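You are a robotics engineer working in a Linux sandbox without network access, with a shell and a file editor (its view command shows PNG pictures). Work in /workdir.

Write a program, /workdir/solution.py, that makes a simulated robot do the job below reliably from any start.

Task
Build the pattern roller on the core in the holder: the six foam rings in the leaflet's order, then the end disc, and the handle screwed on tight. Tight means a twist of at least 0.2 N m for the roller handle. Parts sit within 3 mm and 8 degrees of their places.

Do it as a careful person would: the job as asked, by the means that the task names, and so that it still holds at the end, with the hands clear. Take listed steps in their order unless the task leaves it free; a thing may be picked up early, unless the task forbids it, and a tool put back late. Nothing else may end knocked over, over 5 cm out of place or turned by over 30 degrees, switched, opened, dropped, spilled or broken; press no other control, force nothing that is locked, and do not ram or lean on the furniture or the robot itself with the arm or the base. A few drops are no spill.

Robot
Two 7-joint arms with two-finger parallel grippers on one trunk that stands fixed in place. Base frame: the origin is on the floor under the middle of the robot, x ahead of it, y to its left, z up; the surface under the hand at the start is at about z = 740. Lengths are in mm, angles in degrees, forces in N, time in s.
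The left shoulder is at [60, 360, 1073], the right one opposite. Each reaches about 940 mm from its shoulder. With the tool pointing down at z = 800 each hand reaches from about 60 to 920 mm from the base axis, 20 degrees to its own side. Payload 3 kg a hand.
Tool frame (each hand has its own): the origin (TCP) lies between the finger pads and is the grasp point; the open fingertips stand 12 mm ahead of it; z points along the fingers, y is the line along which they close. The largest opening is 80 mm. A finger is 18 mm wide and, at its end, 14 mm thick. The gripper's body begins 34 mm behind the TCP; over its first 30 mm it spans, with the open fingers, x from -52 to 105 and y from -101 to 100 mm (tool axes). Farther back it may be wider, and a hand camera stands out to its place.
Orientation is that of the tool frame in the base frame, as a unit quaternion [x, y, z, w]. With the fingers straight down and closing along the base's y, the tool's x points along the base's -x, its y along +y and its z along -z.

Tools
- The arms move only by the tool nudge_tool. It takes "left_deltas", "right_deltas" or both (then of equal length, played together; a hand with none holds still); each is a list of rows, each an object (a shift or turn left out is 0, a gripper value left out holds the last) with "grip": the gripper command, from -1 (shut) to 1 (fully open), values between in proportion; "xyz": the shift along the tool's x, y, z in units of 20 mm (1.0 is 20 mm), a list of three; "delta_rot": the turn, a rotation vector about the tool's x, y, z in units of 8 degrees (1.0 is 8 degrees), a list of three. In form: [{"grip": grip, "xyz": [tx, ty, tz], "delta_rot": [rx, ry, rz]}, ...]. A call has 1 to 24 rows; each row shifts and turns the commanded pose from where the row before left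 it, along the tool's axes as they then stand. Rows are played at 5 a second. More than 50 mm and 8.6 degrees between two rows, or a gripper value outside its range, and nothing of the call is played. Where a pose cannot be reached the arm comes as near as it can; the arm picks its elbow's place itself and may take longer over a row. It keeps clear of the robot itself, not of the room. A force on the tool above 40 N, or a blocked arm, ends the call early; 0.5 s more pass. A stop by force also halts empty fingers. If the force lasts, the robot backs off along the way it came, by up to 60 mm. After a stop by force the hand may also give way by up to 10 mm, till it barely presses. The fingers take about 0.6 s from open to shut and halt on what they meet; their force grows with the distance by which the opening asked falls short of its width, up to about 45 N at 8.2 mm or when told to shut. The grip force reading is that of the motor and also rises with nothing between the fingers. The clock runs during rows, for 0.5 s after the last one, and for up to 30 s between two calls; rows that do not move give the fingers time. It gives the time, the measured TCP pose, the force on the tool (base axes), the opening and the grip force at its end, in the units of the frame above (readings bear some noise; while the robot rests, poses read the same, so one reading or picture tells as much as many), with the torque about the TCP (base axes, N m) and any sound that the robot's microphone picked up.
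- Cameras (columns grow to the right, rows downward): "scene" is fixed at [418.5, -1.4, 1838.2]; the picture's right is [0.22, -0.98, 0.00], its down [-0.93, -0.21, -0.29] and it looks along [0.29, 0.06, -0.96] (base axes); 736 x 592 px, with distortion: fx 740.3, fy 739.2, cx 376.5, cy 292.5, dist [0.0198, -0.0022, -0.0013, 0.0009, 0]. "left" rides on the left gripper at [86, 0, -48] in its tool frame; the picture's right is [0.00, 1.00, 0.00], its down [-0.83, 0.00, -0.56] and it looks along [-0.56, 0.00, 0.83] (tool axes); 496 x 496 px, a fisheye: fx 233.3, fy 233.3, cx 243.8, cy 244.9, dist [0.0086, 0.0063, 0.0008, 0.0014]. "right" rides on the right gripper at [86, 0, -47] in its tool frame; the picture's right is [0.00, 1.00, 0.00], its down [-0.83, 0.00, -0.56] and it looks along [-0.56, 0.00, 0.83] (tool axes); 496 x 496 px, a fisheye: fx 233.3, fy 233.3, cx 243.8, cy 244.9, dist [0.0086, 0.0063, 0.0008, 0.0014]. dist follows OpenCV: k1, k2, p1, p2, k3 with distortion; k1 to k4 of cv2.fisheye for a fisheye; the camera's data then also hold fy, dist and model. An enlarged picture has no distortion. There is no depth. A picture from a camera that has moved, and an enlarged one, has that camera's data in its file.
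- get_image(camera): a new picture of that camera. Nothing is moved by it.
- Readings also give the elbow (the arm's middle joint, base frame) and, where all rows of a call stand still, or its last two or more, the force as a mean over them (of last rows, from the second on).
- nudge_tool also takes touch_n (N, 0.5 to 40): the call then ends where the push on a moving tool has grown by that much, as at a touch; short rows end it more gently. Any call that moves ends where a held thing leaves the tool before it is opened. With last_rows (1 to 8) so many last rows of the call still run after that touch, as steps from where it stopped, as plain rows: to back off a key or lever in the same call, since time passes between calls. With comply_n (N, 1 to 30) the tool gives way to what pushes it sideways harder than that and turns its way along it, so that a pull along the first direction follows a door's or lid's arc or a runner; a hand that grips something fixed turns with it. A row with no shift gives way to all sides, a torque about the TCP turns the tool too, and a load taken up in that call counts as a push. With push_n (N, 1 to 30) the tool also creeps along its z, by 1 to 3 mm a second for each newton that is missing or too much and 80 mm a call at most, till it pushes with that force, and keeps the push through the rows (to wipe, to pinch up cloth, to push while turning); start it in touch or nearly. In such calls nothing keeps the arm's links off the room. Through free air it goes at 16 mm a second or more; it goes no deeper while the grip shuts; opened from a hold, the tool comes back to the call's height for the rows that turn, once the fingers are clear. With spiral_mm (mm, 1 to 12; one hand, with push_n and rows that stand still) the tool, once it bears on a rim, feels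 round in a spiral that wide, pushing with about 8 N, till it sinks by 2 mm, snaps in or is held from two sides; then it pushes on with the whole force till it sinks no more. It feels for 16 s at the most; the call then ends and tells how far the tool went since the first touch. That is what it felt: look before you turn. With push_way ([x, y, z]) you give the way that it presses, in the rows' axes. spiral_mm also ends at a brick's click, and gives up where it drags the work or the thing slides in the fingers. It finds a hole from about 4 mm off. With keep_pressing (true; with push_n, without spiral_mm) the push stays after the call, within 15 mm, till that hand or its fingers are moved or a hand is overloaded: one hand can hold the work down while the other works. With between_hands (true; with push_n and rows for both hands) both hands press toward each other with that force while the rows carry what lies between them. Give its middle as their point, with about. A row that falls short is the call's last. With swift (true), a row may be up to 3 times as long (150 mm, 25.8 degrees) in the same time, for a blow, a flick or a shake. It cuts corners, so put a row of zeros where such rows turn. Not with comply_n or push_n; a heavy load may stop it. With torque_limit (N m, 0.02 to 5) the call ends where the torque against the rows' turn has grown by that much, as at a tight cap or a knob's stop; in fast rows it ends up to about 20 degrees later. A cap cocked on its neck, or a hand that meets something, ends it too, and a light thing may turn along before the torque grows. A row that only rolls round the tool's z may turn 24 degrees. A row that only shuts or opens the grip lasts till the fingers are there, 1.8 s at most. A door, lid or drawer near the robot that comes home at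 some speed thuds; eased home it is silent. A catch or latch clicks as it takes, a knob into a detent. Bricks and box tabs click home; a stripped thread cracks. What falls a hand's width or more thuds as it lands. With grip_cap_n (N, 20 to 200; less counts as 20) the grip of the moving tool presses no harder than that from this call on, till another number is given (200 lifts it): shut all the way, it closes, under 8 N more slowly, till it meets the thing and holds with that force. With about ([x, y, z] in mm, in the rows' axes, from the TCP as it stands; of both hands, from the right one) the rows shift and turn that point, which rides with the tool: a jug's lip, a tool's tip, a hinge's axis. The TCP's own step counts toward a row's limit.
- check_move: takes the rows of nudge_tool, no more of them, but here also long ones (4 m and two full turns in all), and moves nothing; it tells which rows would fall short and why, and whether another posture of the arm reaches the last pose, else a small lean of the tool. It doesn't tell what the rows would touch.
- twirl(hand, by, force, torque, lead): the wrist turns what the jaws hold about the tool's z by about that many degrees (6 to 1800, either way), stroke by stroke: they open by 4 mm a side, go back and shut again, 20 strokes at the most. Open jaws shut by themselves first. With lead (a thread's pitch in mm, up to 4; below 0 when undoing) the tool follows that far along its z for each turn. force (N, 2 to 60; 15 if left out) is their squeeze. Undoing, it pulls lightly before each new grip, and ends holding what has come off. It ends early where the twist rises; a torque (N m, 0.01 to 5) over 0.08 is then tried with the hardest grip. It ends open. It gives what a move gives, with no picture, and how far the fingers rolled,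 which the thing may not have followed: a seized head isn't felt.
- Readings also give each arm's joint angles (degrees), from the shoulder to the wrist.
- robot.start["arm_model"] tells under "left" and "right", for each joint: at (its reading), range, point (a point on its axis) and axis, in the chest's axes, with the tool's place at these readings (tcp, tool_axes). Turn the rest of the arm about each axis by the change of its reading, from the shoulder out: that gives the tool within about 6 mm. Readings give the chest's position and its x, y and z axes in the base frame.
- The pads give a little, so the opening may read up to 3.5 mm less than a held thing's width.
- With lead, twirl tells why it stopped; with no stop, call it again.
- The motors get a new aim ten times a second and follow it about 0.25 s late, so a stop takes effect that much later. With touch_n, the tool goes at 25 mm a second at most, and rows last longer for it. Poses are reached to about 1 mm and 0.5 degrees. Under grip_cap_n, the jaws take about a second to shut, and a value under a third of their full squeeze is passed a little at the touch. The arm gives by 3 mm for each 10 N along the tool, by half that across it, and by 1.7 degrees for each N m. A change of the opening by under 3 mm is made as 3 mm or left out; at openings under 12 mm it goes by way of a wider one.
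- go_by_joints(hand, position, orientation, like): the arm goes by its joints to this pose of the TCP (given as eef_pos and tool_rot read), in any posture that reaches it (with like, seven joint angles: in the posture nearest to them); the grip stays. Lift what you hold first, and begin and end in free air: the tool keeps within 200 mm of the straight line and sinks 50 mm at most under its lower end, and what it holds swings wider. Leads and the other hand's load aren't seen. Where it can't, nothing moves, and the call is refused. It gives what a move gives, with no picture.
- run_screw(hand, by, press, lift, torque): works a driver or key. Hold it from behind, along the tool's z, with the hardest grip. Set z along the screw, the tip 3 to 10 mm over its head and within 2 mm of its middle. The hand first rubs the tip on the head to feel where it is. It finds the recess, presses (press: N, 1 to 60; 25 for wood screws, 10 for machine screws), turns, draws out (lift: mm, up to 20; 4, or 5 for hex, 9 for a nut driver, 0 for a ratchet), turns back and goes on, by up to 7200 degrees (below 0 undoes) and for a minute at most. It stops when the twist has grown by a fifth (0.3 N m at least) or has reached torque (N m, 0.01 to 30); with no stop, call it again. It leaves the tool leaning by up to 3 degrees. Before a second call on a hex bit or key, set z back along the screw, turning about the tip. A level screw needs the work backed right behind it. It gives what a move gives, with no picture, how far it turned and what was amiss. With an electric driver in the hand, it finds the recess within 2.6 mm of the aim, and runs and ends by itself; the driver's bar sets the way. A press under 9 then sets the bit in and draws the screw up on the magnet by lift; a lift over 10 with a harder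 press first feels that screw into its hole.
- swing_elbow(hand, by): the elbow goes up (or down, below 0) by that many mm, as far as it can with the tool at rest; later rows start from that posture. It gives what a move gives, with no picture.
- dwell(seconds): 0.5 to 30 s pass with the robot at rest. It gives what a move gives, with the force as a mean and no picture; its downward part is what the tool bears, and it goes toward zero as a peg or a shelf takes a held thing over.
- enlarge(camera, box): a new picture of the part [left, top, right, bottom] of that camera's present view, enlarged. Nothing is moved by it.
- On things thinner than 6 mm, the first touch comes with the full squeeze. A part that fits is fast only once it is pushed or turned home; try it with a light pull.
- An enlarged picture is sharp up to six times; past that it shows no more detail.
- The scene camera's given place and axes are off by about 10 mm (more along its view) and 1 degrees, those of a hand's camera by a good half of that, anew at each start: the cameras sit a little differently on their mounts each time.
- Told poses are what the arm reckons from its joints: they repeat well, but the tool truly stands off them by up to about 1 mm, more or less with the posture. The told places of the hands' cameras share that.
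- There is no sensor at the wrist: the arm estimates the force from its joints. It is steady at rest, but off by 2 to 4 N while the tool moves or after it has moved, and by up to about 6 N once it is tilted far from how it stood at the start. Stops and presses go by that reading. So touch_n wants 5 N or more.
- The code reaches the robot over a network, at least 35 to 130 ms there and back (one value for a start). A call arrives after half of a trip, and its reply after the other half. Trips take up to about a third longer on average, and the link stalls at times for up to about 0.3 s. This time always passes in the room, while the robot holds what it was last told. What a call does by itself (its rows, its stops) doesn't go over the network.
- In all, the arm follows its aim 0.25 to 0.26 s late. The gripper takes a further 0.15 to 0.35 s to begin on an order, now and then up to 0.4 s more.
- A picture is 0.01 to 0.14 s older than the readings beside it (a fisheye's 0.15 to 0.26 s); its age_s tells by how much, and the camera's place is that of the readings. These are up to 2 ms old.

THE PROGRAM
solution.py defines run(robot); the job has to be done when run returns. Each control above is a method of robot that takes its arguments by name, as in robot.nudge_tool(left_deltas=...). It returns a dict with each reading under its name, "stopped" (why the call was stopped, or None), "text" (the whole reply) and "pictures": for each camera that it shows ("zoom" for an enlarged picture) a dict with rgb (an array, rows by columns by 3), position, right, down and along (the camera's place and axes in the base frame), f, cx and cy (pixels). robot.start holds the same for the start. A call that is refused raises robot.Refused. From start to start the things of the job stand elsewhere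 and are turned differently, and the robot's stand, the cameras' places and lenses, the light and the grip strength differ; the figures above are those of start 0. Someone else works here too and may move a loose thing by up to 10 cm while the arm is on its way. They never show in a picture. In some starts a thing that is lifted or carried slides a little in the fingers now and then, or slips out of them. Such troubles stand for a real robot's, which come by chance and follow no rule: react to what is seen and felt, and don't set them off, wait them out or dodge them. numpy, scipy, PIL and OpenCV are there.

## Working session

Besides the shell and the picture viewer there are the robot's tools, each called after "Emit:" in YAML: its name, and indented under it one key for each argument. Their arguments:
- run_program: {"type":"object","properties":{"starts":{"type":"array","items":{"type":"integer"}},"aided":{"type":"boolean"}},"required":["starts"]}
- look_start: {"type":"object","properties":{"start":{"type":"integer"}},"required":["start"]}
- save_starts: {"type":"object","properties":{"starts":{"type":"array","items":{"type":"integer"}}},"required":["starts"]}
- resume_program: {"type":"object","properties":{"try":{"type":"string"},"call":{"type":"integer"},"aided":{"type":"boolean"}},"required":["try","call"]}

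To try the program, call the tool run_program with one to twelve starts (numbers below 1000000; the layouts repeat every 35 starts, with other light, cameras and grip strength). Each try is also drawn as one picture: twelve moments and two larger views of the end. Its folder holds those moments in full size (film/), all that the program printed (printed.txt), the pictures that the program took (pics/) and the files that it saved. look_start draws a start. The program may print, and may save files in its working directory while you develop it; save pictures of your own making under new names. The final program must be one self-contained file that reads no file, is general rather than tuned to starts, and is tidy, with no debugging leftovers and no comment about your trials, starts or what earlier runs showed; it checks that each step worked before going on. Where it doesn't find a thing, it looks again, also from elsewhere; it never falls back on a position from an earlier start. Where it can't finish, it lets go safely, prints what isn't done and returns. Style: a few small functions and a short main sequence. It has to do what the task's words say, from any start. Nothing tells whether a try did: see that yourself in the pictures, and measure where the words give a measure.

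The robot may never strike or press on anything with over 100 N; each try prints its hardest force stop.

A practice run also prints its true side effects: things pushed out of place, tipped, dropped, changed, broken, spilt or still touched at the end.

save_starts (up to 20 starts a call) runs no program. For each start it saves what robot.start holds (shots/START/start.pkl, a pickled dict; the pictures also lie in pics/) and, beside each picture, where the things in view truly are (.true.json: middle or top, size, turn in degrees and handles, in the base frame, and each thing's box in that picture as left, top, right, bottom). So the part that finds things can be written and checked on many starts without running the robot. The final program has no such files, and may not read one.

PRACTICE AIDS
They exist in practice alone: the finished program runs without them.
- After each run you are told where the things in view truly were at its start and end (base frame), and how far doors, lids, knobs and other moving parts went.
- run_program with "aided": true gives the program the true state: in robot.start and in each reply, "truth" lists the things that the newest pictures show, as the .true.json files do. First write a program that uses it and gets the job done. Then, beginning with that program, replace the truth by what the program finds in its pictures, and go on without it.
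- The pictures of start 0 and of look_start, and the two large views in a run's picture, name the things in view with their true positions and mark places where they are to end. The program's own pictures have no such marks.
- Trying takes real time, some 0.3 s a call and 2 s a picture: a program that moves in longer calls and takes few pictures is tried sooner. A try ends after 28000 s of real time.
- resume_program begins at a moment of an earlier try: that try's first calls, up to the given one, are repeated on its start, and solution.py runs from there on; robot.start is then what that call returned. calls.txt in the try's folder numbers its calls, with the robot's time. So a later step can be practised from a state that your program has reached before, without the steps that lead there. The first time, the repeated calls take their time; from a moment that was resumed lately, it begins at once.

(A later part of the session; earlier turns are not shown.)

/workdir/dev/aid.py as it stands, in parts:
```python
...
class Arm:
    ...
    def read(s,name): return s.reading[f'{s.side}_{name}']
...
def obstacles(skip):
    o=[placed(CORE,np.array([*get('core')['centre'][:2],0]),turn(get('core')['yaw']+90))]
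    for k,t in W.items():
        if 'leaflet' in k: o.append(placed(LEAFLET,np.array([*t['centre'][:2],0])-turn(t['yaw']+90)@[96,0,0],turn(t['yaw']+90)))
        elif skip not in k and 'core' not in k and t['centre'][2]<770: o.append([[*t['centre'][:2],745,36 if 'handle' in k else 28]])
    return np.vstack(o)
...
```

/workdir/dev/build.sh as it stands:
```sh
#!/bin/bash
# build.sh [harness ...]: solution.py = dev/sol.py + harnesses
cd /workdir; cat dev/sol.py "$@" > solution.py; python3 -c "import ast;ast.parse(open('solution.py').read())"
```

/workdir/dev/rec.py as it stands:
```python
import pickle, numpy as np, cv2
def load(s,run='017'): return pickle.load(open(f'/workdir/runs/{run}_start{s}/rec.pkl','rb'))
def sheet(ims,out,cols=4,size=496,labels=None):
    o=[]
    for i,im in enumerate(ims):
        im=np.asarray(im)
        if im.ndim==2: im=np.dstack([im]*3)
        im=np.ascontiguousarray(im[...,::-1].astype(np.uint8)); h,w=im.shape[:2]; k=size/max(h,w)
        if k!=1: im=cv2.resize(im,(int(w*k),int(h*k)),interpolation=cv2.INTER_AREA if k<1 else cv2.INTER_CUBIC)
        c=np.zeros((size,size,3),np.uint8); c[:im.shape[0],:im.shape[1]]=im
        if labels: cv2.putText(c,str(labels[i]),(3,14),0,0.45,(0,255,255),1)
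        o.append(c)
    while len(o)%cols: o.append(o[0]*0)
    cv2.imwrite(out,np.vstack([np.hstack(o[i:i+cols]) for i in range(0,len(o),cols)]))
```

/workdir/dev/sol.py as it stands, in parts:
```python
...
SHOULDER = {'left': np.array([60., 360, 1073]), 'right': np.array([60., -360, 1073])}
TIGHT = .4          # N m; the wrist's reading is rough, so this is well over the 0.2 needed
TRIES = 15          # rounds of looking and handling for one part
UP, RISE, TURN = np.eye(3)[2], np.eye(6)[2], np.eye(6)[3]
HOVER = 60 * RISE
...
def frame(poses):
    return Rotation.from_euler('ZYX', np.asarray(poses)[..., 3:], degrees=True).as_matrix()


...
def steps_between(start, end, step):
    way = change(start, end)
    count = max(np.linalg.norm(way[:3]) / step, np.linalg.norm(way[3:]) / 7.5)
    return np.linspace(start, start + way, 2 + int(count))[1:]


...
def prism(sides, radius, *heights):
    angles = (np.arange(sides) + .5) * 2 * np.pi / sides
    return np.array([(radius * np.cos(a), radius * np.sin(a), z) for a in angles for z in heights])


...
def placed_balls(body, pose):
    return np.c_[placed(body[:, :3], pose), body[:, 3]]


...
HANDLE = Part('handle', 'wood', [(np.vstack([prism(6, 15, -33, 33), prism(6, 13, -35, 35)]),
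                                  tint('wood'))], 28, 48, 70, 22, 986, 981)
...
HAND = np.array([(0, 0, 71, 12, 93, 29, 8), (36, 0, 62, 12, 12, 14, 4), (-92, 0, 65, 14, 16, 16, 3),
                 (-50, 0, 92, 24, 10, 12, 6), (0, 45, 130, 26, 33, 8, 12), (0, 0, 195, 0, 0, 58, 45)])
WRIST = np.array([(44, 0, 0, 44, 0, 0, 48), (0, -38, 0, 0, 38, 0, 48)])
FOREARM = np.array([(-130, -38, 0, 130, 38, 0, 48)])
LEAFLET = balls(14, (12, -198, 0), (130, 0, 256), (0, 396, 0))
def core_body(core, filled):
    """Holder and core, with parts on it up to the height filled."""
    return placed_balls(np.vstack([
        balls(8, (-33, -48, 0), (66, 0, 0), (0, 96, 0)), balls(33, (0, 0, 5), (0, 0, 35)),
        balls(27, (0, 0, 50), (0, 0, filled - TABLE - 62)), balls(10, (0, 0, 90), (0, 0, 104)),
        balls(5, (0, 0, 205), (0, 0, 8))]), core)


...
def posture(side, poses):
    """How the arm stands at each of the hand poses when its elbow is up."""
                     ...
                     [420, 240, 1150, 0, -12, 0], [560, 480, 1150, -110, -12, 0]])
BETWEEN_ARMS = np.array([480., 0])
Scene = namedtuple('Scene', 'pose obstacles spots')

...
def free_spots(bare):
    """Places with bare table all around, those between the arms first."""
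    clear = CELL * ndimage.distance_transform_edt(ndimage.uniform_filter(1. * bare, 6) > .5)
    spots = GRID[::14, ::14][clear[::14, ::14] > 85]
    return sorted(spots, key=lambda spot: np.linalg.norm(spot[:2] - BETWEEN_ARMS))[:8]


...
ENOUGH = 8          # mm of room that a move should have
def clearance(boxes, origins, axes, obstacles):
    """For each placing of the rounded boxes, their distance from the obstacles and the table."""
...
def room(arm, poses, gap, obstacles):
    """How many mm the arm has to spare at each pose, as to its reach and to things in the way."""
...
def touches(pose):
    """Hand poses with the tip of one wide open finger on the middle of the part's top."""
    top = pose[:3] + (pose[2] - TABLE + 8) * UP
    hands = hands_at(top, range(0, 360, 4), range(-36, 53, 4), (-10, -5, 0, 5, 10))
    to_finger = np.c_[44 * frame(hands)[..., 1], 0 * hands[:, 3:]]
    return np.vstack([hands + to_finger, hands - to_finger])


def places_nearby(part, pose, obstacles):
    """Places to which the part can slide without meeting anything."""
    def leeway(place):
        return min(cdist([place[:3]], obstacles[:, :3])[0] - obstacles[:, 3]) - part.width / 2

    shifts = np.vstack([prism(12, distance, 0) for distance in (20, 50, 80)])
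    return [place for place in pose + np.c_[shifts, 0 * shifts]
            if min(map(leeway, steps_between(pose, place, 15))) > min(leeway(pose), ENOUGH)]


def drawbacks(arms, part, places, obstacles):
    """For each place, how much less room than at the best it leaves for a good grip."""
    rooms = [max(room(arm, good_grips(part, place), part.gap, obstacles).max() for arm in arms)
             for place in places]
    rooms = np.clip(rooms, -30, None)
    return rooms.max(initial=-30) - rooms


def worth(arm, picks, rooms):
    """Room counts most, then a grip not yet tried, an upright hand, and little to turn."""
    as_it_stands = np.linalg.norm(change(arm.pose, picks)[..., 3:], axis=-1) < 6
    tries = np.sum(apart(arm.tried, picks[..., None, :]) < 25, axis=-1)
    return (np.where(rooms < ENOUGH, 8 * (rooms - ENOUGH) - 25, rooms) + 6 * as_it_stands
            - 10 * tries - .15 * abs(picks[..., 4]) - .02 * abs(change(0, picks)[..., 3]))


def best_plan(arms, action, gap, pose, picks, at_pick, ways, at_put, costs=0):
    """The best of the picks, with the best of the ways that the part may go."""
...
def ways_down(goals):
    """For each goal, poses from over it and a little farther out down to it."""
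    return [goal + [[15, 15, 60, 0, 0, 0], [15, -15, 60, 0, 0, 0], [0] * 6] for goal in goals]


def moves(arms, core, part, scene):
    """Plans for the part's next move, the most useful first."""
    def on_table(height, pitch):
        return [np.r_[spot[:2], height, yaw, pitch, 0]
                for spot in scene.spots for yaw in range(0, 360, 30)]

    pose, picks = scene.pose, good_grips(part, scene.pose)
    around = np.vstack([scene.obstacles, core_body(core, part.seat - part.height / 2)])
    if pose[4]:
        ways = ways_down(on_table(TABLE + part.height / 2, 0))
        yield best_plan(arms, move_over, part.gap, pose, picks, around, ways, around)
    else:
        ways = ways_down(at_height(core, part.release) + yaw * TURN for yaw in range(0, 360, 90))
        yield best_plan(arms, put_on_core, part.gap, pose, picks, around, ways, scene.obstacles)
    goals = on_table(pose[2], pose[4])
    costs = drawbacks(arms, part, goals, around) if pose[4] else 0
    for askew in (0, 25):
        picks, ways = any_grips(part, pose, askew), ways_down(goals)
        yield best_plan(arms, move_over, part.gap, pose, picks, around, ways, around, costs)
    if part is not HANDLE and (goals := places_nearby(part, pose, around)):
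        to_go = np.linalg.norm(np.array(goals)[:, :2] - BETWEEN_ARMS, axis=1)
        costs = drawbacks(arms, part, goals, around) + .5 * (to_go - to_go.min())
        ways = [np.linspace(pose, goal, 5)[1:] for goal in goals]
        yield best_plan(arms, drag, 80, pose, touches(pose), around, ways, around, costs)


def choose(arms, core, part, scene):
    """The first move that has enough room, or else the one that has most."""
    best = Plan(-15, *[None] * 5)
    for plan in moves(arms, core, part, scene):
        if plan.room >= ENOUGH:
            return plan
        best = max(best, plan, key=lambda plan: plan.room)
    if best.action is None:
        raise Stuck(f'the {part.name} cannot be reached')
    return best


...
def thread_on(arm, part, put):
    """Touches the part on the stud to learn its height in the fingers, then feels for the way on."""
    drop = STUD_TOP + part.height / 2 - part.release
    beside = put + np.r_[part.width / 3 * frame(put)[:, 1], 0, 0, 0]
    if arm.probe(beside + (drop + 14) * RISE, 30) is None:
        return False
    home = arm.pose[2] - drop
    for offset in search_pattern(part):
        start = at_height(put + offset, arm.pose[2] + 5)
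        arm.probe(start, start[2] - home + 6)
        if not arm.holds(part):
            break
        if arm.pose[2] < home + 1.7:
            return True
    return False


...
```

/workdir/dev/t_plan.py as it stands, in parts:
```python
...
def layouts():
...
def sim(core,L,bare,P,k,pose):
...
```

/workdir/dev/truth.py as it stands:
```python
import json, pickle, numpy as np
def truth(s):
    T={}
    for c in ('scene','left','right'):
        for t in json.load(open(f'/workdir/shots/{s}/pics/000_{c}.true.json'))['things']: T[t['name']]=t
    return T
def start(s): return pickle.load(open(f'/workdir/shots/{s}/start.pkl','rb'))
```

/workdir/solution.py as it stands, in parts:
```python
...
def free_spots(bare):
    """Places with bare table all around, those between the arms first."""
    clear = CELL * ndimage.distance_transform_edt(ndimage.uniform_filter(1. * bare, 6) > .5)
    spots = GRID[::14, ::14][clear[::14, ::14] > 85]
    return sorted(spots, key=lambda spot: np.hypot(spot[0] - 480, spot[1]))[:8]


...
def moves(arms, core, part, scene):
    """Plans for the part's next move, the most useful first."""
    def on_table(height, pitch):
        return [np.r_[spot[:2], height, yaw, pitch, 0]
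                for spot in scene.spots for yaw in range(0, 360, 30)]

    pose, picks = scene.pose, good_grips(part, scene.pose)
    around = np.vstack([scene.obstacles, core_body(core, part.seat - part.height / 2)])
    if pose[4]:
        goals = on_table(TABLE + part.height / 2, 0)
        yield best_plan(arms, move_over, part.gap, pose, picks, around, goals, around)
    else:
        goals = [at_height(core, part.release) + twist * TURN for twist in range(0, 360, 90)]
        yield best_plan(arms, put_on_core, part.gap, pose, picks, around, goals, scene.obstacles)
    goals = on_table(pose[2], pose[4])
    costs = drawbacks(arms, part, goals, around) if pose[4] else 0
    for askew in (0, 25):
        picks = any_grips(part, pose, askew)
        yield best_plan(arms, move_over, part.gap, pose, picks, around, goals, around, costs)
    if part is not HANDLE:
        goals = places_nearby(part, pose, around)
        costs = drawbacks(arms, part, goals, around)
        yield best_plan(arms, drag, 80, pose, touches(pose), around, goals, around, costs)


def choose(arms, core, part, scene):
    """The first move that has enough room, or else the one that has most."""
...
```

```bash
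cd /workdir; python3 - <<'E'
s=open('dev/sol.py').read()
def rep(a,b):
    global s
    assert s.count(a)==1,a
    s=s.replace(a,b)
rep('''    """For each goal, poses from over it and a little farther out down to it."""
    return [goal + [[15, 15, 60, 0, 0, 0], [15, -15, 60, 0, 0, 0], [0] * 6] for goal in goals]
''','''    return [(goal + HOVER, goal) for goal in goals]
''')
rep('''        to_go = np.linalg.norm(np.array(goals)[:, :2] - BETWEEN_ARMS, axis=1)
        costs = drawbacks(arms, part, goals, around) + .5 * (to_go - to_go.min())
''','''        farther = places_around(pose, 20, 50, 80, 120, 160)
        to_go = cdist(goals, farther[drawbacks(arms, part, farther, around) < ENOUGH]).min(1)
        costs = .5 * (to_go - to_go.min())
''')
rep('''    shifts = np.vstack([prism(12, distance, 0) for distance in (20, 50, 80)])
    return [place for place in pose + np.c_[shifts, 0 * shifts]
''','''    return [place for place in places_around(pose, 20, 50, 80)
''')
rep('''def places_nearby(''','''def places_around(pose, *distances):
    shifts = np.vstack([prism(12, distance, 0) for distance in distances])
    return pose + np.c_[shifts, 0 * shifts]


def places_nearby(''')
rep("np.linalg.norm(spot[:2] - BETWEEN_ARMS)","np.hypot(spot[0] - 480, spot[1])")
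rep("BETWEEN_ARMS = np.array([480., 0])\nScene = namedtuple(","Scene = namedtuple(")
rep('''    beside = put + np.r_[part.width / 3 * frame(put)[:, 1], 0, 0, 0]
''','''    across = frame(put)[:, 1] * np.sign(frame(put)[:, 1] @ (SHOULDER[arm.side] - put[:3]))
    beside = put + np.r_[part.width / 3 * across, 0, 0, 0]
''')
open('dev/sol.py','w').write(s)
E
python3 dev/t_plan.py | grep "drag\|LOOP\|STUCK\|^29\| [0-7] -\?[0-9]* -\?[0-9]* >"
```

```text
0 | purple ring | core | [710.  50.] | at | [853.  46.  41.] | r 9 20 -36 > 20 -36 drag [-13. -48.] | r 10 20 -28 > -21 -28 put_ | 2s
5 | handle | core | [660. 100.] | at | [830. 178. 111.] | l 7 86 10 > 125 10 move | r 22 150 -20 > 0 70 move | l 18 0 0 > 0 0 put_ | 0s
6 | end disc | core | [710. 150.] | at | [818.  90. -98.] | r 13 352 -32 > 352 -32 drag [-13. -48.] | r 21 60 -28 > 428 -28 put_ | 2s
8 | yellow ring | core | [710.  50.] | at | [827.  78. 101.] | l 16 348 -20 > 348 -20 drag [ 5. 19.] | l 21 348 -20 > 348 -20 drag [ 5. 19.] | l 9 350 -28 > 339 -28 put_ | 7s
11 | orange ring | core | [710. -50.] | at | [814. -17. -63.] | l 21 200 12 > 200 12 drag [-5. 19.] | l 8 350 -20 > 683 -20 put_ | 5s
12 | green ring | core | [710. 100.] | at | [796.  81. -92.] | r 12 352 -8 > 352 -8 drag [-21. -77.] | r 21 80 -10 > 352 -10 put_ | 4s
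15 | purple ring | core | [710.  50.] | at | [800.  96.  87.] | l 22 8 8 > 8 8 drag [ 5. 19.] | l 14 80 20 > 83 20 put_ | 5s
16 | green ring | core | [ 660. -100.] | at | [727. -51. -92.] | l 22 4 0 > 4 0 drag [14. 14.] | l 12 0 -10 > 362 -10 put_ | 9s
22 | end disc | core | [660. 200.] | at | [ 893.  142. -107.] | l 10 228 52 > 228 52 drag [-48. -13.] | l 15 230 40 > 337 40 put_ | 2s
25 | purple ring | core | [710. 150.] | at | [895. 145. -30.] | l -1 96 28 > 96 28 drag [-14.  14.] | l 0 104 20 > 104 20 drag [-5. 19.] | l 0 96 12 > 96 12 drag [-14.  14.] | l -1 88 8 > 88 8 drag [  5. -19.] | l 1 88 12 > 88 12 drag [-14.  14.] | l 2 92 12 > 92 12 drag [-19.   5.] | l 8 80 12 > 80 12 drag [-19.   5.] | l 10 240 4 > 240 4 drag [-14.  14.] | l 17 24 -12 > 24 -12 drag [-19.   5.] | l 21 28 0 > 28 0 drag [-35.  35.] | l 16 240 0 > 360 0 put_ | 38s
29 | purple ring | core | [760.  50.] | at | [840.  13.   1.] | r 11 344 -16 > 344 -16 drag [-13. -48.] | r 15 260 40 > 259 40 put_ | 2s
29 | handle | core | [760.  50.] | at | [ 837.  211. -169.] | l 20 11 0 > 390 0 move | l 22 -150 -20 > 0 70 move | l 17 0 0 > 0 0 put_ | 0s
```

```bash
cd /workdir; for w in 1 2; do sed -i "s/costs = [.0-9]* \* (to_go - to_go.min())/costs = $w * (to_go - to_go.min())/" dev/sol.py; echo w=$w; python3 dev/t_plan.py 0 6 8 11 12 15 16 22 25 29| grep "drag\|LOOP\|STUCK" | cut -d'|' -f1,7-; done
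```

```text
w=1
0 | r 9 20 -36 > 20 -36 drag [-13. -48.] | r 10 20 -28 > -21 -28 put_ | 2s
6 | r 13 352 -32 > 352 -32 drag [-13. -48.] | r 21 60 -28 > 428 -28 put_ | 2s
8 | l 16 348 -20 > 348 -20 drag [ 5. 19.] | l 21 348 -20 > 348 -20 drag [ 5. 19.] | l 9 350 -28 > 339 -28 put_ | 7s
11 | l 21 200 12 > 200 12 drag [-5. 19.] | l 8 350 -20 > 683 -20 put_ | 5s
12 | r 12 352 -8 > 352 -8 drag [-21. -77.] | r 22 90 -20 > 362 -20 put_ | 3s
15 | l 22 8 8 > 8 8 drag [ 5. 19.] | l 15 80 30 > 83 30 put_ | 5s
16 | l 22 4 0 > 4 0 drag [14. 14.] | l 12 0 -10 > 362 -10 put_ | 9s
22 | l 10 228 52 > 228 52 drag [-48. -13.] | l 15 230 40 > 337 40 put_ | 2s
25 | l -1 96 28 > 96 28 drag [-14.  14.] | l 0 104 20 > 104 20 drag [-5. 19.] | l 0 96 12 > 96 12 drag [-14.  14.] | l -4 84 8 > 84 8 drag [-14.  14.] | l 3 80 4 > 80 4 drag [ -5. -19.] | l 7 84 12 > 84 12 drag [-19.   5.] | l 8 76 16 > 76 16 drag [-14. -14.] | l 8 76 16 > 76 16 drag [14. 14.] | l 8 76 16 > 76 16 drag [-14. -14.] | l 8 76 16 > 76 16 drag [14. 14.] | l 8 76 16 > 76 16 drag [-14. -14.] | l 8 76 16 > 76 16 drag [14. 14.] | LOOP | 52s
29 | r 11 344 -16 > 344 -16 drag [-13. -48.] | r 15 260 40 > 259 40 put_ | 2s
w=2
0 | l 7 72 28 > 72 28 drag [-21.  77.] | l 14 300 -28 > 259 -28 put_ | 2s
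6 | r 13 352 -32 > 352 -32 drag [-13. -48.] | r 21 60 -28 > 428 -28 put_ | 2s
8 | l 16 348 -20 > 348 -20 drag [ 5. 19.] | l 21 348 -20 > 348 -20 drag [ 5. 19.] | l 9 350 -28 > 339 -28 put_ | 7s
11 | l 8 76 32 > 76 32 drag [-13.  48.] | l 15 200 10 > 263 10 put_ | 6s
12 | r 12 352 -8 > 352 -8 drag [-21. -77.] | r 22 90 -20 > 362 -20 put_ | 4s
15 | l 22 8 8 > 8 8 drag [ 5. 19.] | l 15 80 30 > 83 30 put_ | 6s
16 | l 22 4 0 > 4 0 drag [14. 14.] | l 12 0 -10 > 362 -10 put_ | 9s
22 | l 10 228 52 > 228 52 drag [-48. -13.] | l 15 230 40 > 337 40 put_ | 2s
25 | l -4 108 36 > 108 36 drag [ -5. -19.] | l -3 112 44 > 112 44 drag [ -5. -19.] | l -11 220 48 > 220 48 drag [-57. -57.] | l 16 30 -28 > 60 -28 put_ | 16s
29 | r 10 340 -8 > 340 -8 drag [-13. -48.] | r 15 260 40 > 259 40 put_ | 2s
```

```bash
cd /workdir; python3 - <<'E'
s=open('dev/sol.py').read()
a=s.index("    if part is not HANDLE and (goals"); b=s.index("def choose(")
s=s[:a]+'''    if part is not HANDLE:
        goals, costs = places_to_slide_to(arms, part, pose, around)
        ways = [np.linspace(pose, goal, 5)[1:] for goal in goals]
        yield best_plan(arms, drag, 80, pose, touches(pose), around, ways, around, costs)


'''+s[b:]
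a=s.index("def places_around("); b=s.index("def drawbacks(")
s=s[:a]+s[b:]
s=s.replace('''def worth(''','''def places_to_slide_to(arms, part, pose, obstacles):
    """Places on a free way toward where the part can be gripped, and what is then still to go."""
    def leeway(place):
        return min(cdist([place[:3]], obstacles[:, :3])[0] - obstacles[:, 3]) - part.width / 2

    shifts = np.vstack([prism(12, distance, 0) for distance in (0, 20, 50, 80, 120, 160)])
    places = pose + np.c_[shifts, 0 * shifts]
    to_go = cdist(places, places[drawbacks(arms, part, places, obstacles) < ENOUGH]).min(1)
    useful = [index for index in range(12, 48) if to_go[index] < max(to_go[0] - 8, 1) and
              min(map(leeway, steps_between(pose, places[index], 15))) > min(leeway(pose) - 1, 5)]
    return places[useful], (to_go[useful] - to_go[useful].min(initial=999)) / 2


def worth(''')
open('dev/sol.py','w').write(s)
E
python3 dev/t_plan.py 0 6 8 11 12 15 16 22 25 29| grep "drag\|LOOP\|STUCK" | cut -d'|' -f1,7-
cat > tmp/t4.py <<'E'
import sys; sys.path.insert(0,'dev')
from t_plan import *
core,L,bare,P=layouts()[25]; rng=np.random.default_rng(1)
for i in range(4):
    p=P[5]+np.r_[rng.normal(0,4,2),0,0,0,0]; l=L+np.r_[rng.normal(0,4,2),0,0]
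    print(*[' '.join(map(str,a)) if isinstance(a,tuple) else a for a in sim(core,l,bare,P,5,p)[0]],sep=' | ')
E
python3 tmp/t4.py
```

```text
0 | r 9 20 -36 > 20 -36 drag [-13. -48.] | r 10 20 -28 > -21 -28 put_ | 2s
6 | r 13 352 -32 > 352 -32 drag [-13. -48.] | r 21 60 -28 > 428 -28 put_ | 2s
8 | l 16 348 -20 > 348 -20 drag [13. 48.] | l 9 350 -28 > 339 -28 put_ | 3s
11 | l 21 200 12 > 200 12 drag [-5. 19.] | l 8 350 -20 > 683 -20 put_ | 4s
12 | r 12 352 -8 > 352 -8 drag [-21. -77.] | r 22 80 -20 > 352 -20 put_ | 3s
15 | l 22 8 8 > 8 8 drag [ 5. 19.] | l 14 260 -20 > 353 -20 put_ | 5s
16 | l 22 4 0 > 4 0 drag [14. 14.] | l 12 0 -10 > 362 -10 put_ | 9s
22 | l 9 240 52 > 240 52 drag [-48. -13.] | l 15 230 40 > 337 40 put_ | 2s
25 | l -4 108 36 > 108 36 drag [ -5. -19.] | l -2 108 48 > 108 48 drag [  5. -19.] | l -9 216 52 > 216 52 drag [-57. -57.] | l 19 210 40 > 420 40 put_ | 6s
29 | r 10 340 -8 > 340 -8 drag [-13. -48.] | r 15 260 40 > 259 40 put_ | 2sTraceback (most recent call last):
  File "/workdir/tmp/t4.py", line 5, in <module>
    p=P[5]+np.r_[rng.normal(0,4,2),0,0,0,0]; l=L+np.r_[rng.normal(0,4,2),0,0]
                                               ~^~~~~~~~~~~~~~~~~~~~~~~~~~~~~
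ValueError: operands could not be broadcast together with shapes (6,) (4,) 
```

```bash
cd /workdir; sed -i 's/l=L+np.r_\[rng.normal(0,4,2),0,0\]/l=L+np.r_[rng.normal(0,4,2),0,0,0,0]/' tmp/t4.py; python3 tmp/t4.py
cat > tmp/t5.py <<'E'
import sys; sys.path.insert(0,'dev')
from t_plan import *
core,L,bare,P=layouts()[25]
obs={'leaf':placed_balls(LEAFLET,L),'core':core_body(core,918),'disc':np.array([[*P[6][:2],743,34]])}
ob=np.vstack(list(obs.values())); print('leaflet',L,'disc',P[6],'handle',P[7])
def why(arm,h):
    mirror = np.array([1, np.sign(SHOULDER[arm.side][1]), 1]); reach,_,w,wa,fa=posture(arm.side,h[None]); o=[('reach',8+reach[0])]
    fingers = np.array([(0, side * (80 / 2 + 7), 11, 9, 7, 21, 0) for side in (-1, 1)])
    for n,(b,org,ax) in {'hand':(np.vstack([HAND,fingers]),h[None,:3],frame(h[None])),'wrist':(WRIST,w,wa),'fore':(FOREARM,w,fa)}.items():
        for k,v in obs.items(): o.append((n+'-'+k,clearance(b,org,ax*mirror,v)[0]))
    return ' '.join('%s %.0f'%a for a in sorted(o,key=lambda a:a[1])[:3])
for xy in [(895,145),(890,126),(895,107),(875,125),(875,105),(855,125),(855,105),(855,85),(875,85),(855,65),(875,145),(875,165),(855,145),(905,125),(905,95)]:
    p=np.array([*xy,749,0,0,0.]); h=touches(p)
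    for a in arms:
        t=np.concatenate([room(a,h[i:i+2000],80,ob) for i in range(0,len(h),2000)])
        if t.max()>-30: print(xy,a.side,'%.0f'%t.max(),h[t.argmax()][3:],why(a,h[t.argmax()]))
E
python3 tmp/t5.py
```

```text
l -5 88 28 > 88 28 drag [-19.   5.] | l -3 80 16 > 80 16 drag [-35.  35.] | l 5 84 12 > 84 12 drag [-19.  -5.] | l 7 80 16 > 80 16 drag [-19.   5.] | l 12 12 -16 > 12 -16 drag [-14.  14.] | l 19 12 -12 > 12 -12 drag [-5. 19.] | l 22 32 0 > 32 0 drag [-35.  35.] | l 18 30 0 > 330 0 put_
l -4 88 28 > 88 28 drag [-19.   5.] | l -1 84 20 > 84 20 drag [-35.  35.] | l 7 88 12 > 88 12 drag [-19.   5.] | l 6 80 12 > 80 12 drag [-19.   5.] | l 10 16 -16 > 16 -16 drag [-57.  57.] | l 16 30 0 > 330 0 put_
l -3 108 36 > 108 36 drag [ -5. -19.] | l -1 100 44 > 100 44 drag [  5. -19.] | l -8 216 52 > 216 52 drag [-57. -57.] | l 19 210 40 > 420 40 put_
l -2 104 32 > 104 32 drag [ -5. -19.] | l 0 112 44 > 112 44 drag [  5. -19.] | l -9 216 48 > 216 48 drag [-57. -57.] | l 18 210 40 > 420 40 put_
leaflet [826. 454. 740. 354.   0.   0.] disc [602. 194. 745. -30.   0.   0.] handle [ 509.  360.  753. -126.  -90.    0.]
(895, 145) left 4 [120.  36.  10.] hand-leaf 4 fore-core 5 hand-core 8
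(890, 126) left 6 [112.  36.  10.] hand-leaf 6 hand-core 6 fore-core 6
(895, 107) left 2 [112.  44.  10.] hand-leaf 2 fore-core 3 wrist-leaf 6
(875, 125) left -1 [72. 24. -5.] fore-core -1 hand-core 3 wrist-core 4
(875, 105) left -3 [104.  36.  10.] hand-core -3 fore-core 3 wrist-core 8
(855, 125) left 7 [64. 28. -5.] hand-leaf 7 hand-core 9 wrist-leaf 10
(855, 105) left 3 [292.   8.  10.] fore-core 3 wrist-core 6 reach 9
(855, 85) left 11 [284.   8.  10.] reach 11 wrist-core 11 fore-core 11
(875, 85) left -0 [ 32. -32.  10.] fore-core -0 wrist-core -0 hand-core 4
(855, 65) left 12 [276.   8.  10.] reach 12 fore-core 17 wrist-core 17
(855, 65) right 12 [256.  44.  10.] reach 12 hand-core 14 fore-core 55
(875, 145) left 4 [76. 24. -5.] fore-core 4 hand-leaf 6 wrist-core 6
(875, 165) left 1 [92. 20.  5.] hand-leaf 1 hand-core 4 reach 8
(855, 145) left 8 [68. 20.  0.] fore-core 8 wrist-core 10 hand-leaf 10
(905, 125) left 1 [120.  44.  10.] hand-leaf 1 fore-core 2 wrist-core 2
(905, 95) left -8 [ 92.  52. -10.] fore-core -8 wrist-core -7 hand-leaf -3
```

Emit:
look_start:
  start: 25

```text
clock: 0.0
left_eef_pos: [530.0, 326.8, 1111.9]
left_tool_rot: [0.0, 1.0, 0.0, 0.0]
left_contact_force: [0.0, 0.0, 0.0]
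left_ft_torque: [0.0, 0.0, 0.0]
left_finger_gap: 80.0
left_gripper_force: 0.2
left_joint angles: [-0.4, -14.9, 4.2, 128.9, 1.2, 66.0, 3.1]
left_elbow: [58.2, 354.0, 1399.9]
right_eef_pos: [646.2, -177.4, 1121.5]
right_tool_rot: [0.0, 1.0, 0.0, 0.0]
right_contact_force: [0.0, 0.0, 0.0]
right_ft_torque: [0.0, 0.0, 0.0]
right_finger_gap: 80.0
right_gripper_force: 0.0
right_joint angles: [13.2, 9.9, 4.4, 98.4, -0.8, 71.7, 17.9]
right_elbow: [189.7, -323.2, 1370.1]
chest position: [-0.1, 0.1, 1072.9]
chest axes: [[1.0, -0.0002, 0.0], [0.0002, 1.0, 0.0], [0.0, 0.0, 1.0]]
pictures: runs/033_start25/pics/000_scene.png, runs/033_start25/pics/000_right.png, runs/033_start25/pics/000_left.png
```

View /workdir/runs/033_start25/pics/000_scene.png

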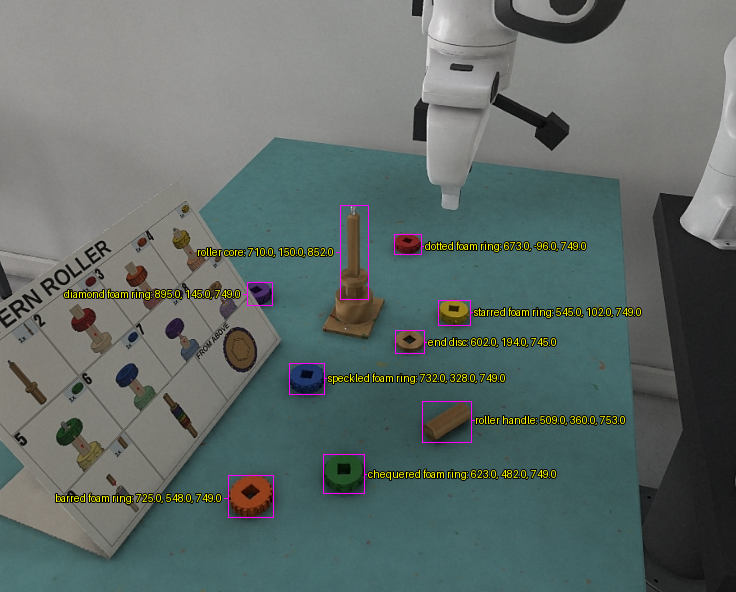

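```bash
cd /workdir; sed -i 's/^TRIES = 15 /TRIES = 20 /' dev/sol.py; dev/build.sh dev/h_log.py
```

```text
(no output)
```

Emit:
run_program:
  starts: [25,0,5,8,11,15,16,26]
  aided: true

```text
start 25: the program ran to its end; ended at 905 s after 466 calls; force stops 0; side effects: none; picture: runs/034_start25/film.png
truly, at the start (base frame, mm): dotted foam ring middle [673.0, -96.0, 749.0], turned 163.0 degrees; barred foam ring middle [725.0, 548.0, 749.0], turned -26.0 degrees; starred foam ring middle [545.0, 102.0, 749.0], turned 6.0 degrees; chequered foam ring middle [623.0, 482.0, 749.0], turned 108.0 degrees; speckled foam ring middle [732.0, 328.0, 749.0], turned -173.0 degrees; diamond foam ring middle [895.0, 145.0, 749.0], turned -30.0 degrees; end disc middle [602.0, 194.0, 745.0], turned -30.0 degrees; roller handle middle [509.0, 360.0, 753.0], turned 54.0 degrees; roller core middle [710.0, 150.0, 852.0], turned -90.0 degrees
truly, at the end (base frame, mm): dotted foam ring middle [710.0, 150.0, 837.0], turned 179.0 degrees; barred foam ring middle [710.0, 150.0, 855.0], turned -1.0 degrees; starred foam ring middle [710.0, 150.0, 873.0], turned -1.0 degrees; chequered foam ring middle [710.0, 150.0, 891.0], turned 89.0 degrees; speckled foam ring middle [710.0, 150.0, 909.0], turned 179.0 degrees; diamond foam ring middle [710.0, 150.0, 927.0], turned -91.0 degrees; end disc middle [710.0, 150.0, 941.0], turned -91.0 degrees; roller handle middle [710.0, 150.0, 981.0], turned -117.0 degrees

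start 0: the program ran to its end; ended at 775 s after 391 calls; force stops 0; side effects: none; picture: runs/034_start0/film.png
truly, at the start (base frame, mm): dotted foam ring middle [734.0, -202.0, 749.0], turned -44.0 degrees; barred foam ring middle [712.0, 278.0, 749.0], turned -137.0 degrees; starred foam ring middle [814.0, 186.0, 749.0], turned -151.0 degrees; chequered foam ring middle [732.0, 393.0, 749.0], turned 155.0 degrees; speckled foam ring middle [654.0, 165.0, 749.0], turned -80.0 degrees; diamond foam ring middle [853.0, 46.0, 749.0], turned 41.0 degrees; end disc middle [683.0, -111.0, 745.0], turned 142.0 degrees; roller handle middle [625.0, 51.0, 753.0], turned -120.0 degrees; roller core middle [710.0, 50.0, 852.0], turned -90.0 degrees
truly, at the end (base frame, mm): dotted foam ring middle [710.0, 50.0, 837.0], turned -93.0 degrees; barred foam ring middle [710.0, 50.0, 855.0], turned 178.0 degrees; starred foam ring middle [710.0, 50.0, 873.0], turned 177.0 degrees; chequered foam ring middle [710.0, 50.0, 891.0], turned 177.0 degrees; speckled foam ring middle [710.0, 50.0, 909.0], turned -3.0 degrees; diamond foam ring middle [710.0, 50.0, 927.0], turned -4.0 degrees; end disc middle [710.0, 50.0, 941.0], turned 176.0 degrees; roller handle middle [710.0, 50.0, 981.0], turned 70.0 degrees

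start 5: the program ran to its end; ended at 769 s after 372 calls; force stops 0; side effects: none; picture: runs/034_start5/film.png
truly, at the start (base frame, mm): dotted foam ring middle [694.0, -15.0, 749.0], turned 84.0 degrees; barred foam ring middle [747.0, 139.0, 749.0], turned 173.0 degrees; starred foam ring middle [600.0, -18.0, 749.0], turned -90.0 degrees; chequered foam ring middle [569.0, 154.0, 749.0], turned -131.0 degrees; speckled foam ring middle [533.0, 252.0, 749.0], turned -88.0 degrees; diamond foam ring middle [629.0, -125.0, 749.0], turned -151.0 degrees; end disc middle [771.0, -112.0, 745.0], turned 111.0 degrees; roller handle middle [830.0, 178.0, 753.0], turned -69.0 degrees; roller core middle [660.0, 100.0, 852.0], turned -90.0 degrees
truly, at the end (base frame, mm): dotted foam ring middle [660.0, 100.0, 837.0], turned 89.0 degrees; barred foam ring middle [660.0, 100.0, 855.0], turned 89.0 degrees; starred foam ring middle [660.0, 100.0, 873.0], turned 179.0 degrees; chequered foam ring middle [660.0, 100.0, 891.0], turned -91.0 degrees; speckled foam ring middle [660.0, 100.0, 909.0], turned -91.0 degrees; diamond foam ring middle [660.0, 100.0, 927.0], turned 178.0 degrees; end disc middle [660.0, 100.0, 941.0], turned 88.0 degrees; roller handle middle [660.0, 100.0, 981.0], turned 63.0 degrees

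start 8: the program ran to its end; ended at 863 s after 409 calls; force stops 0; side effects: none; picture: runs/034_start8/film.png
truly, at the start (base frame, mm): dotted foam ring middle [650.0, -254.0, 749.0], turned -47.0 degrees; barred foam ring middle [763.0, -169.0, 749.0], turned 25.0 degrees; starred foam ring middle [827.0, 78.0, 749.0], turned 101.0 degrees; chequered foam ring middle [565.0, 32.0, 749.0], turned -153.0 degrees; speckled foam ring middle [746.0, 292.0, 749.0], turned 110.0 degrees; diamond foam ring middle [621.0, -154.0, 749.0], turned 177.0 degrees; end disc middle [804.0, -65.0, 745.0], turned -29.0 degrees; roller handle middle [791.0, 170.0, 753.0], turned -47.0 degrees; roller core middle [710.0, 50.0, 852.0], turned -90.0 degrees
truly, at the end (base frame, mm): dotted foam ring middle [710.0, 50.0, 837.0], turned -1.0 degrees; barred foam ring middle [710.0, 50.0, 855.0], turned 0.0 degrees; starred foam ring middle [710.0, 50.0, 873.0], turned 90.0 degrees; chequered foam ring middle [710.0, 50.0, 891.0], turned -180.0 degrees; speckled foam ring middle [710.0, 50.0, 909.0], turned 90.0 degrees; diamond foam ring middle [710.0, 50.0, 927.0], turned -179.0 degrees; end disc middle [710.0, 50.0, 941.0], turned 0.0 degrees; roller handle middle [710.0, 50.0, 981.0], turned -27.0 degrees

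start 11: the program ran to its end; ended at 850 s after 496 calls; force stops 0; side effects: none; picture: runs/034_start11/film.png
truly, at the start (base frame, mm): dotted foam ring middle [522.0, -283.0, 749.0], turned 14.0 degrees; barred foam ring middle [814.0, -17.0, 749.0], turned -63.0 degrees; starred foam ring middle [678.0, -253.0, 749.0], turned -73.0 degrees; chequered foam ring middle [575.0, 138.0, 749.0], turned -13.0 degrees; speckled foam ring middle [719.0, 248.0, 749.0], turned 108.0 degrees; diamond foam ring middle [765.0, -179.0, 749.0], turned 99.0 degrees; end disc middle [619.0, -30.0, 745.0], turned 126.0 degrees; roller handle middle [521.0, -16.0, 753.0], turned 3.0 degrees; roller core middle [710.0, -50.0, 852.0], turned -90.0 degrees; pattern roller leaflet middle [913.0, 329.0, 873.0], turned -103.0 degrees
truly, at the end (base frame, mm): dotted foam ring middle [710.0, -50.0, 837.0], turned 0.0 degrees; barred foam ring middle [710.0, -50.0, 855.0], turned 0.0 degrees; starred foam ring middle [710.0, -50.0, 873.0], turned -90.0 degrees; chequered foam ring middle [710.0, -50.0, 891.0], turned 0.0 degrees; speckled foam ring middle [719.0, 248.0, 749.0], turned 108.0 degrees; diamond foam ring middle [765.0, -179.0, 749.0], turned 99.0 degrees; end disc middle [619.0, -30.0, 745.0], turned 126.0 degrees; roller handle middle [521.0, -16.0, 753.0], turned 3.0 degrees; pattern roller leaflet middle [913.0, 329.0, 873.0], turned -103.0 degrees; roller core middle [710.0, -50.0, 852.0], turned -90.0 degrees
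Stopped because the blue ring would not go on. Not done: putting on the blue ring, putting on the purple ring, putting on the end disc, putting on the handle, screwing the handle tight.

start 15: the program ran to its end; ended at 809 s after 400 calls; force stops 0; side effects: none; picture: runs/034_start15/film.png
truly, at the start (base frame, mm): dotted foam ring middle [792.0, -106.0, 749.0], turned 42.0 degrees; barred foam ring middle [748.0, 283.0, 749.0], turned -84.0 degrees; starred foam ring middle [519.0, -206.0, 749.0], turned 162.0 degrees; chequered foam ring middle [833.0, 229.0, 749.0], turned 124.0 degrees; speckled foam ring middle [537.0, 128.0, 749.0], turned -123.0 degrees; diamond foam ring middle [800.0, 96.0, 749.0], turned 87.0 degrees; end disc middle [668.0, -160.0, 745.0], turned -97.0 degrees; roller handle middle [662.0, 203.0, 753.0], turned -86.0 degrees; roller core middle [710.0, 50.0, 852.0], turned -90.0 degrees
truly, at the end (base frame, mm): dotted foam ring middle [710.0, 50.0, 837.0], turned 1.0 degrees; barred foam ring middle [710.0, 50.0, 855.0], turned -89.0 degrees; starred foam ring middle [710.0, 50.0, 873.0], turned 91.0 degrees; chequered foam ring middle [710.0, 50.0, 891.0], turned -180.0 degrees; speckled foam ring middle [710.0, 50.0, 909.0], turned -90.0 degrees; diamond foam ring middle [710.0, 50.0, 927.0], turned 90.0 degrees; end disc middle [710.0, 50.0, 941.0], turned -90.0 degrees; roller handle middle [710.0, 50.0, 981.0], turned 74.0 degrees

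start 16: the program ran to its end; ended at 847 s after 406 calls; force stops 0; side effects: none; picture: runs/034_start16/film.png
truly, at the start (base frame, mm): dotted foam ring middle [890.0, -254.0, 749.0], turned -51.0 degrees; barred foam ring middle [704.0, -198.0, 749.0], turned 164.0 degrees; starred foam ring middle [493.0, -23.0, 749.0], turned 175.0 degrees; chequered foam ring middle [727.0, -51.0, 749.0], turned -92.0 degrees; speckled foam ring middle [678.0, 221.0, 749.0], turned -134.0 degrees; diamond foam ring middle [438.0, -285.0, 749.0], turned 169.0 degrees; end disc middle [564.0, -277.0, 745.0], turned 40.0 degrees; roller handle middle [576.0, 83.0, 753.0], turned 106.0 degrees; roller core middle [660.0, -100.0, 852.0], turned -90.0 degrees
truly, at the end (base frame, mm): dotted foam ring middle [660.0, -100.0, 837.0], turned -89.0 degrees; barred foam ring middle [660.0, -99.0, 855.0], turned 90.0 degrees; starred foam ring middle [660.0, -99.0, 873.0], turned 0.0 degrees; chequered foam ring middle [660.0, -100.0, 891.0], turned -90.0 degrees; speckled foam ring middle [660.0, -100.0, 909.0], turned -90.0 degrees; diamond foam ring middle [660.0, -100.0, 927.0], turned 180.0 degrees; end disc middle [660.0, -100.0, 941.0], turned 0.0 degrees; roller handle middle [660.0, -100.0, 981.0], turned -31.0 degrees

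start 26: the program ran to its end; ended at 742 s after 377 calls; force stops 0; side effects: none; picture: runs/034_start26/film.png
truly, at the start (base frame, mm): dotted foam ring middle [702.0, -43.0, 749.0], turned 155.0 degrees; barred foam ring middle [867.0, -19.0, 749.0], turned -73.0 degrees; starred foam ring middle [790.0, 142.0, 749.0], turned 45.0 degrees; chequered foam ring middle [728.0, 268.0, 749.0], turned -148.0 degrees; speckled foam ring middle [577.0, 107.0, 749.0], turned 71.0 degrees; diamond foam ring middle [611.0, -262.0, 749.0], turned 14.0 degrees; end disc middle [672.0, -179.0, 745.0], turned -9.0 degrees; roller handle middle [821.0, -100.0, 753.0], turned 177.0 degrees; roller core middle [710.0, 50.0, 852.0], turned -90.0 degrees
truly, at the end (base frame, mm): dotted foam ring middle [710.0, 50.0, 837.0], turned 89.0 degrees; barred foam ring middle [710.0, 50.0, 855.0], turned 89.0 degrees; starred foam ring middle [710.0, 50.0, 873.0], turned -1.0 degrees; chequered foam ring middle [710.0, 50.0, 891.0], turned 179.0 degrees; speckled foam ring middle [710.0, 50.0, 909.0], turned 88.0 degrees; diamond foam ring middle [710.0, 50.0, 927.0], turned 178.0 degrees; end disc middle [710.0, 50.0, 941.0], turned -2.0 degrees; roller handle middle [710.0, 50.0, 981.0], turned 54.0 degrees
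```

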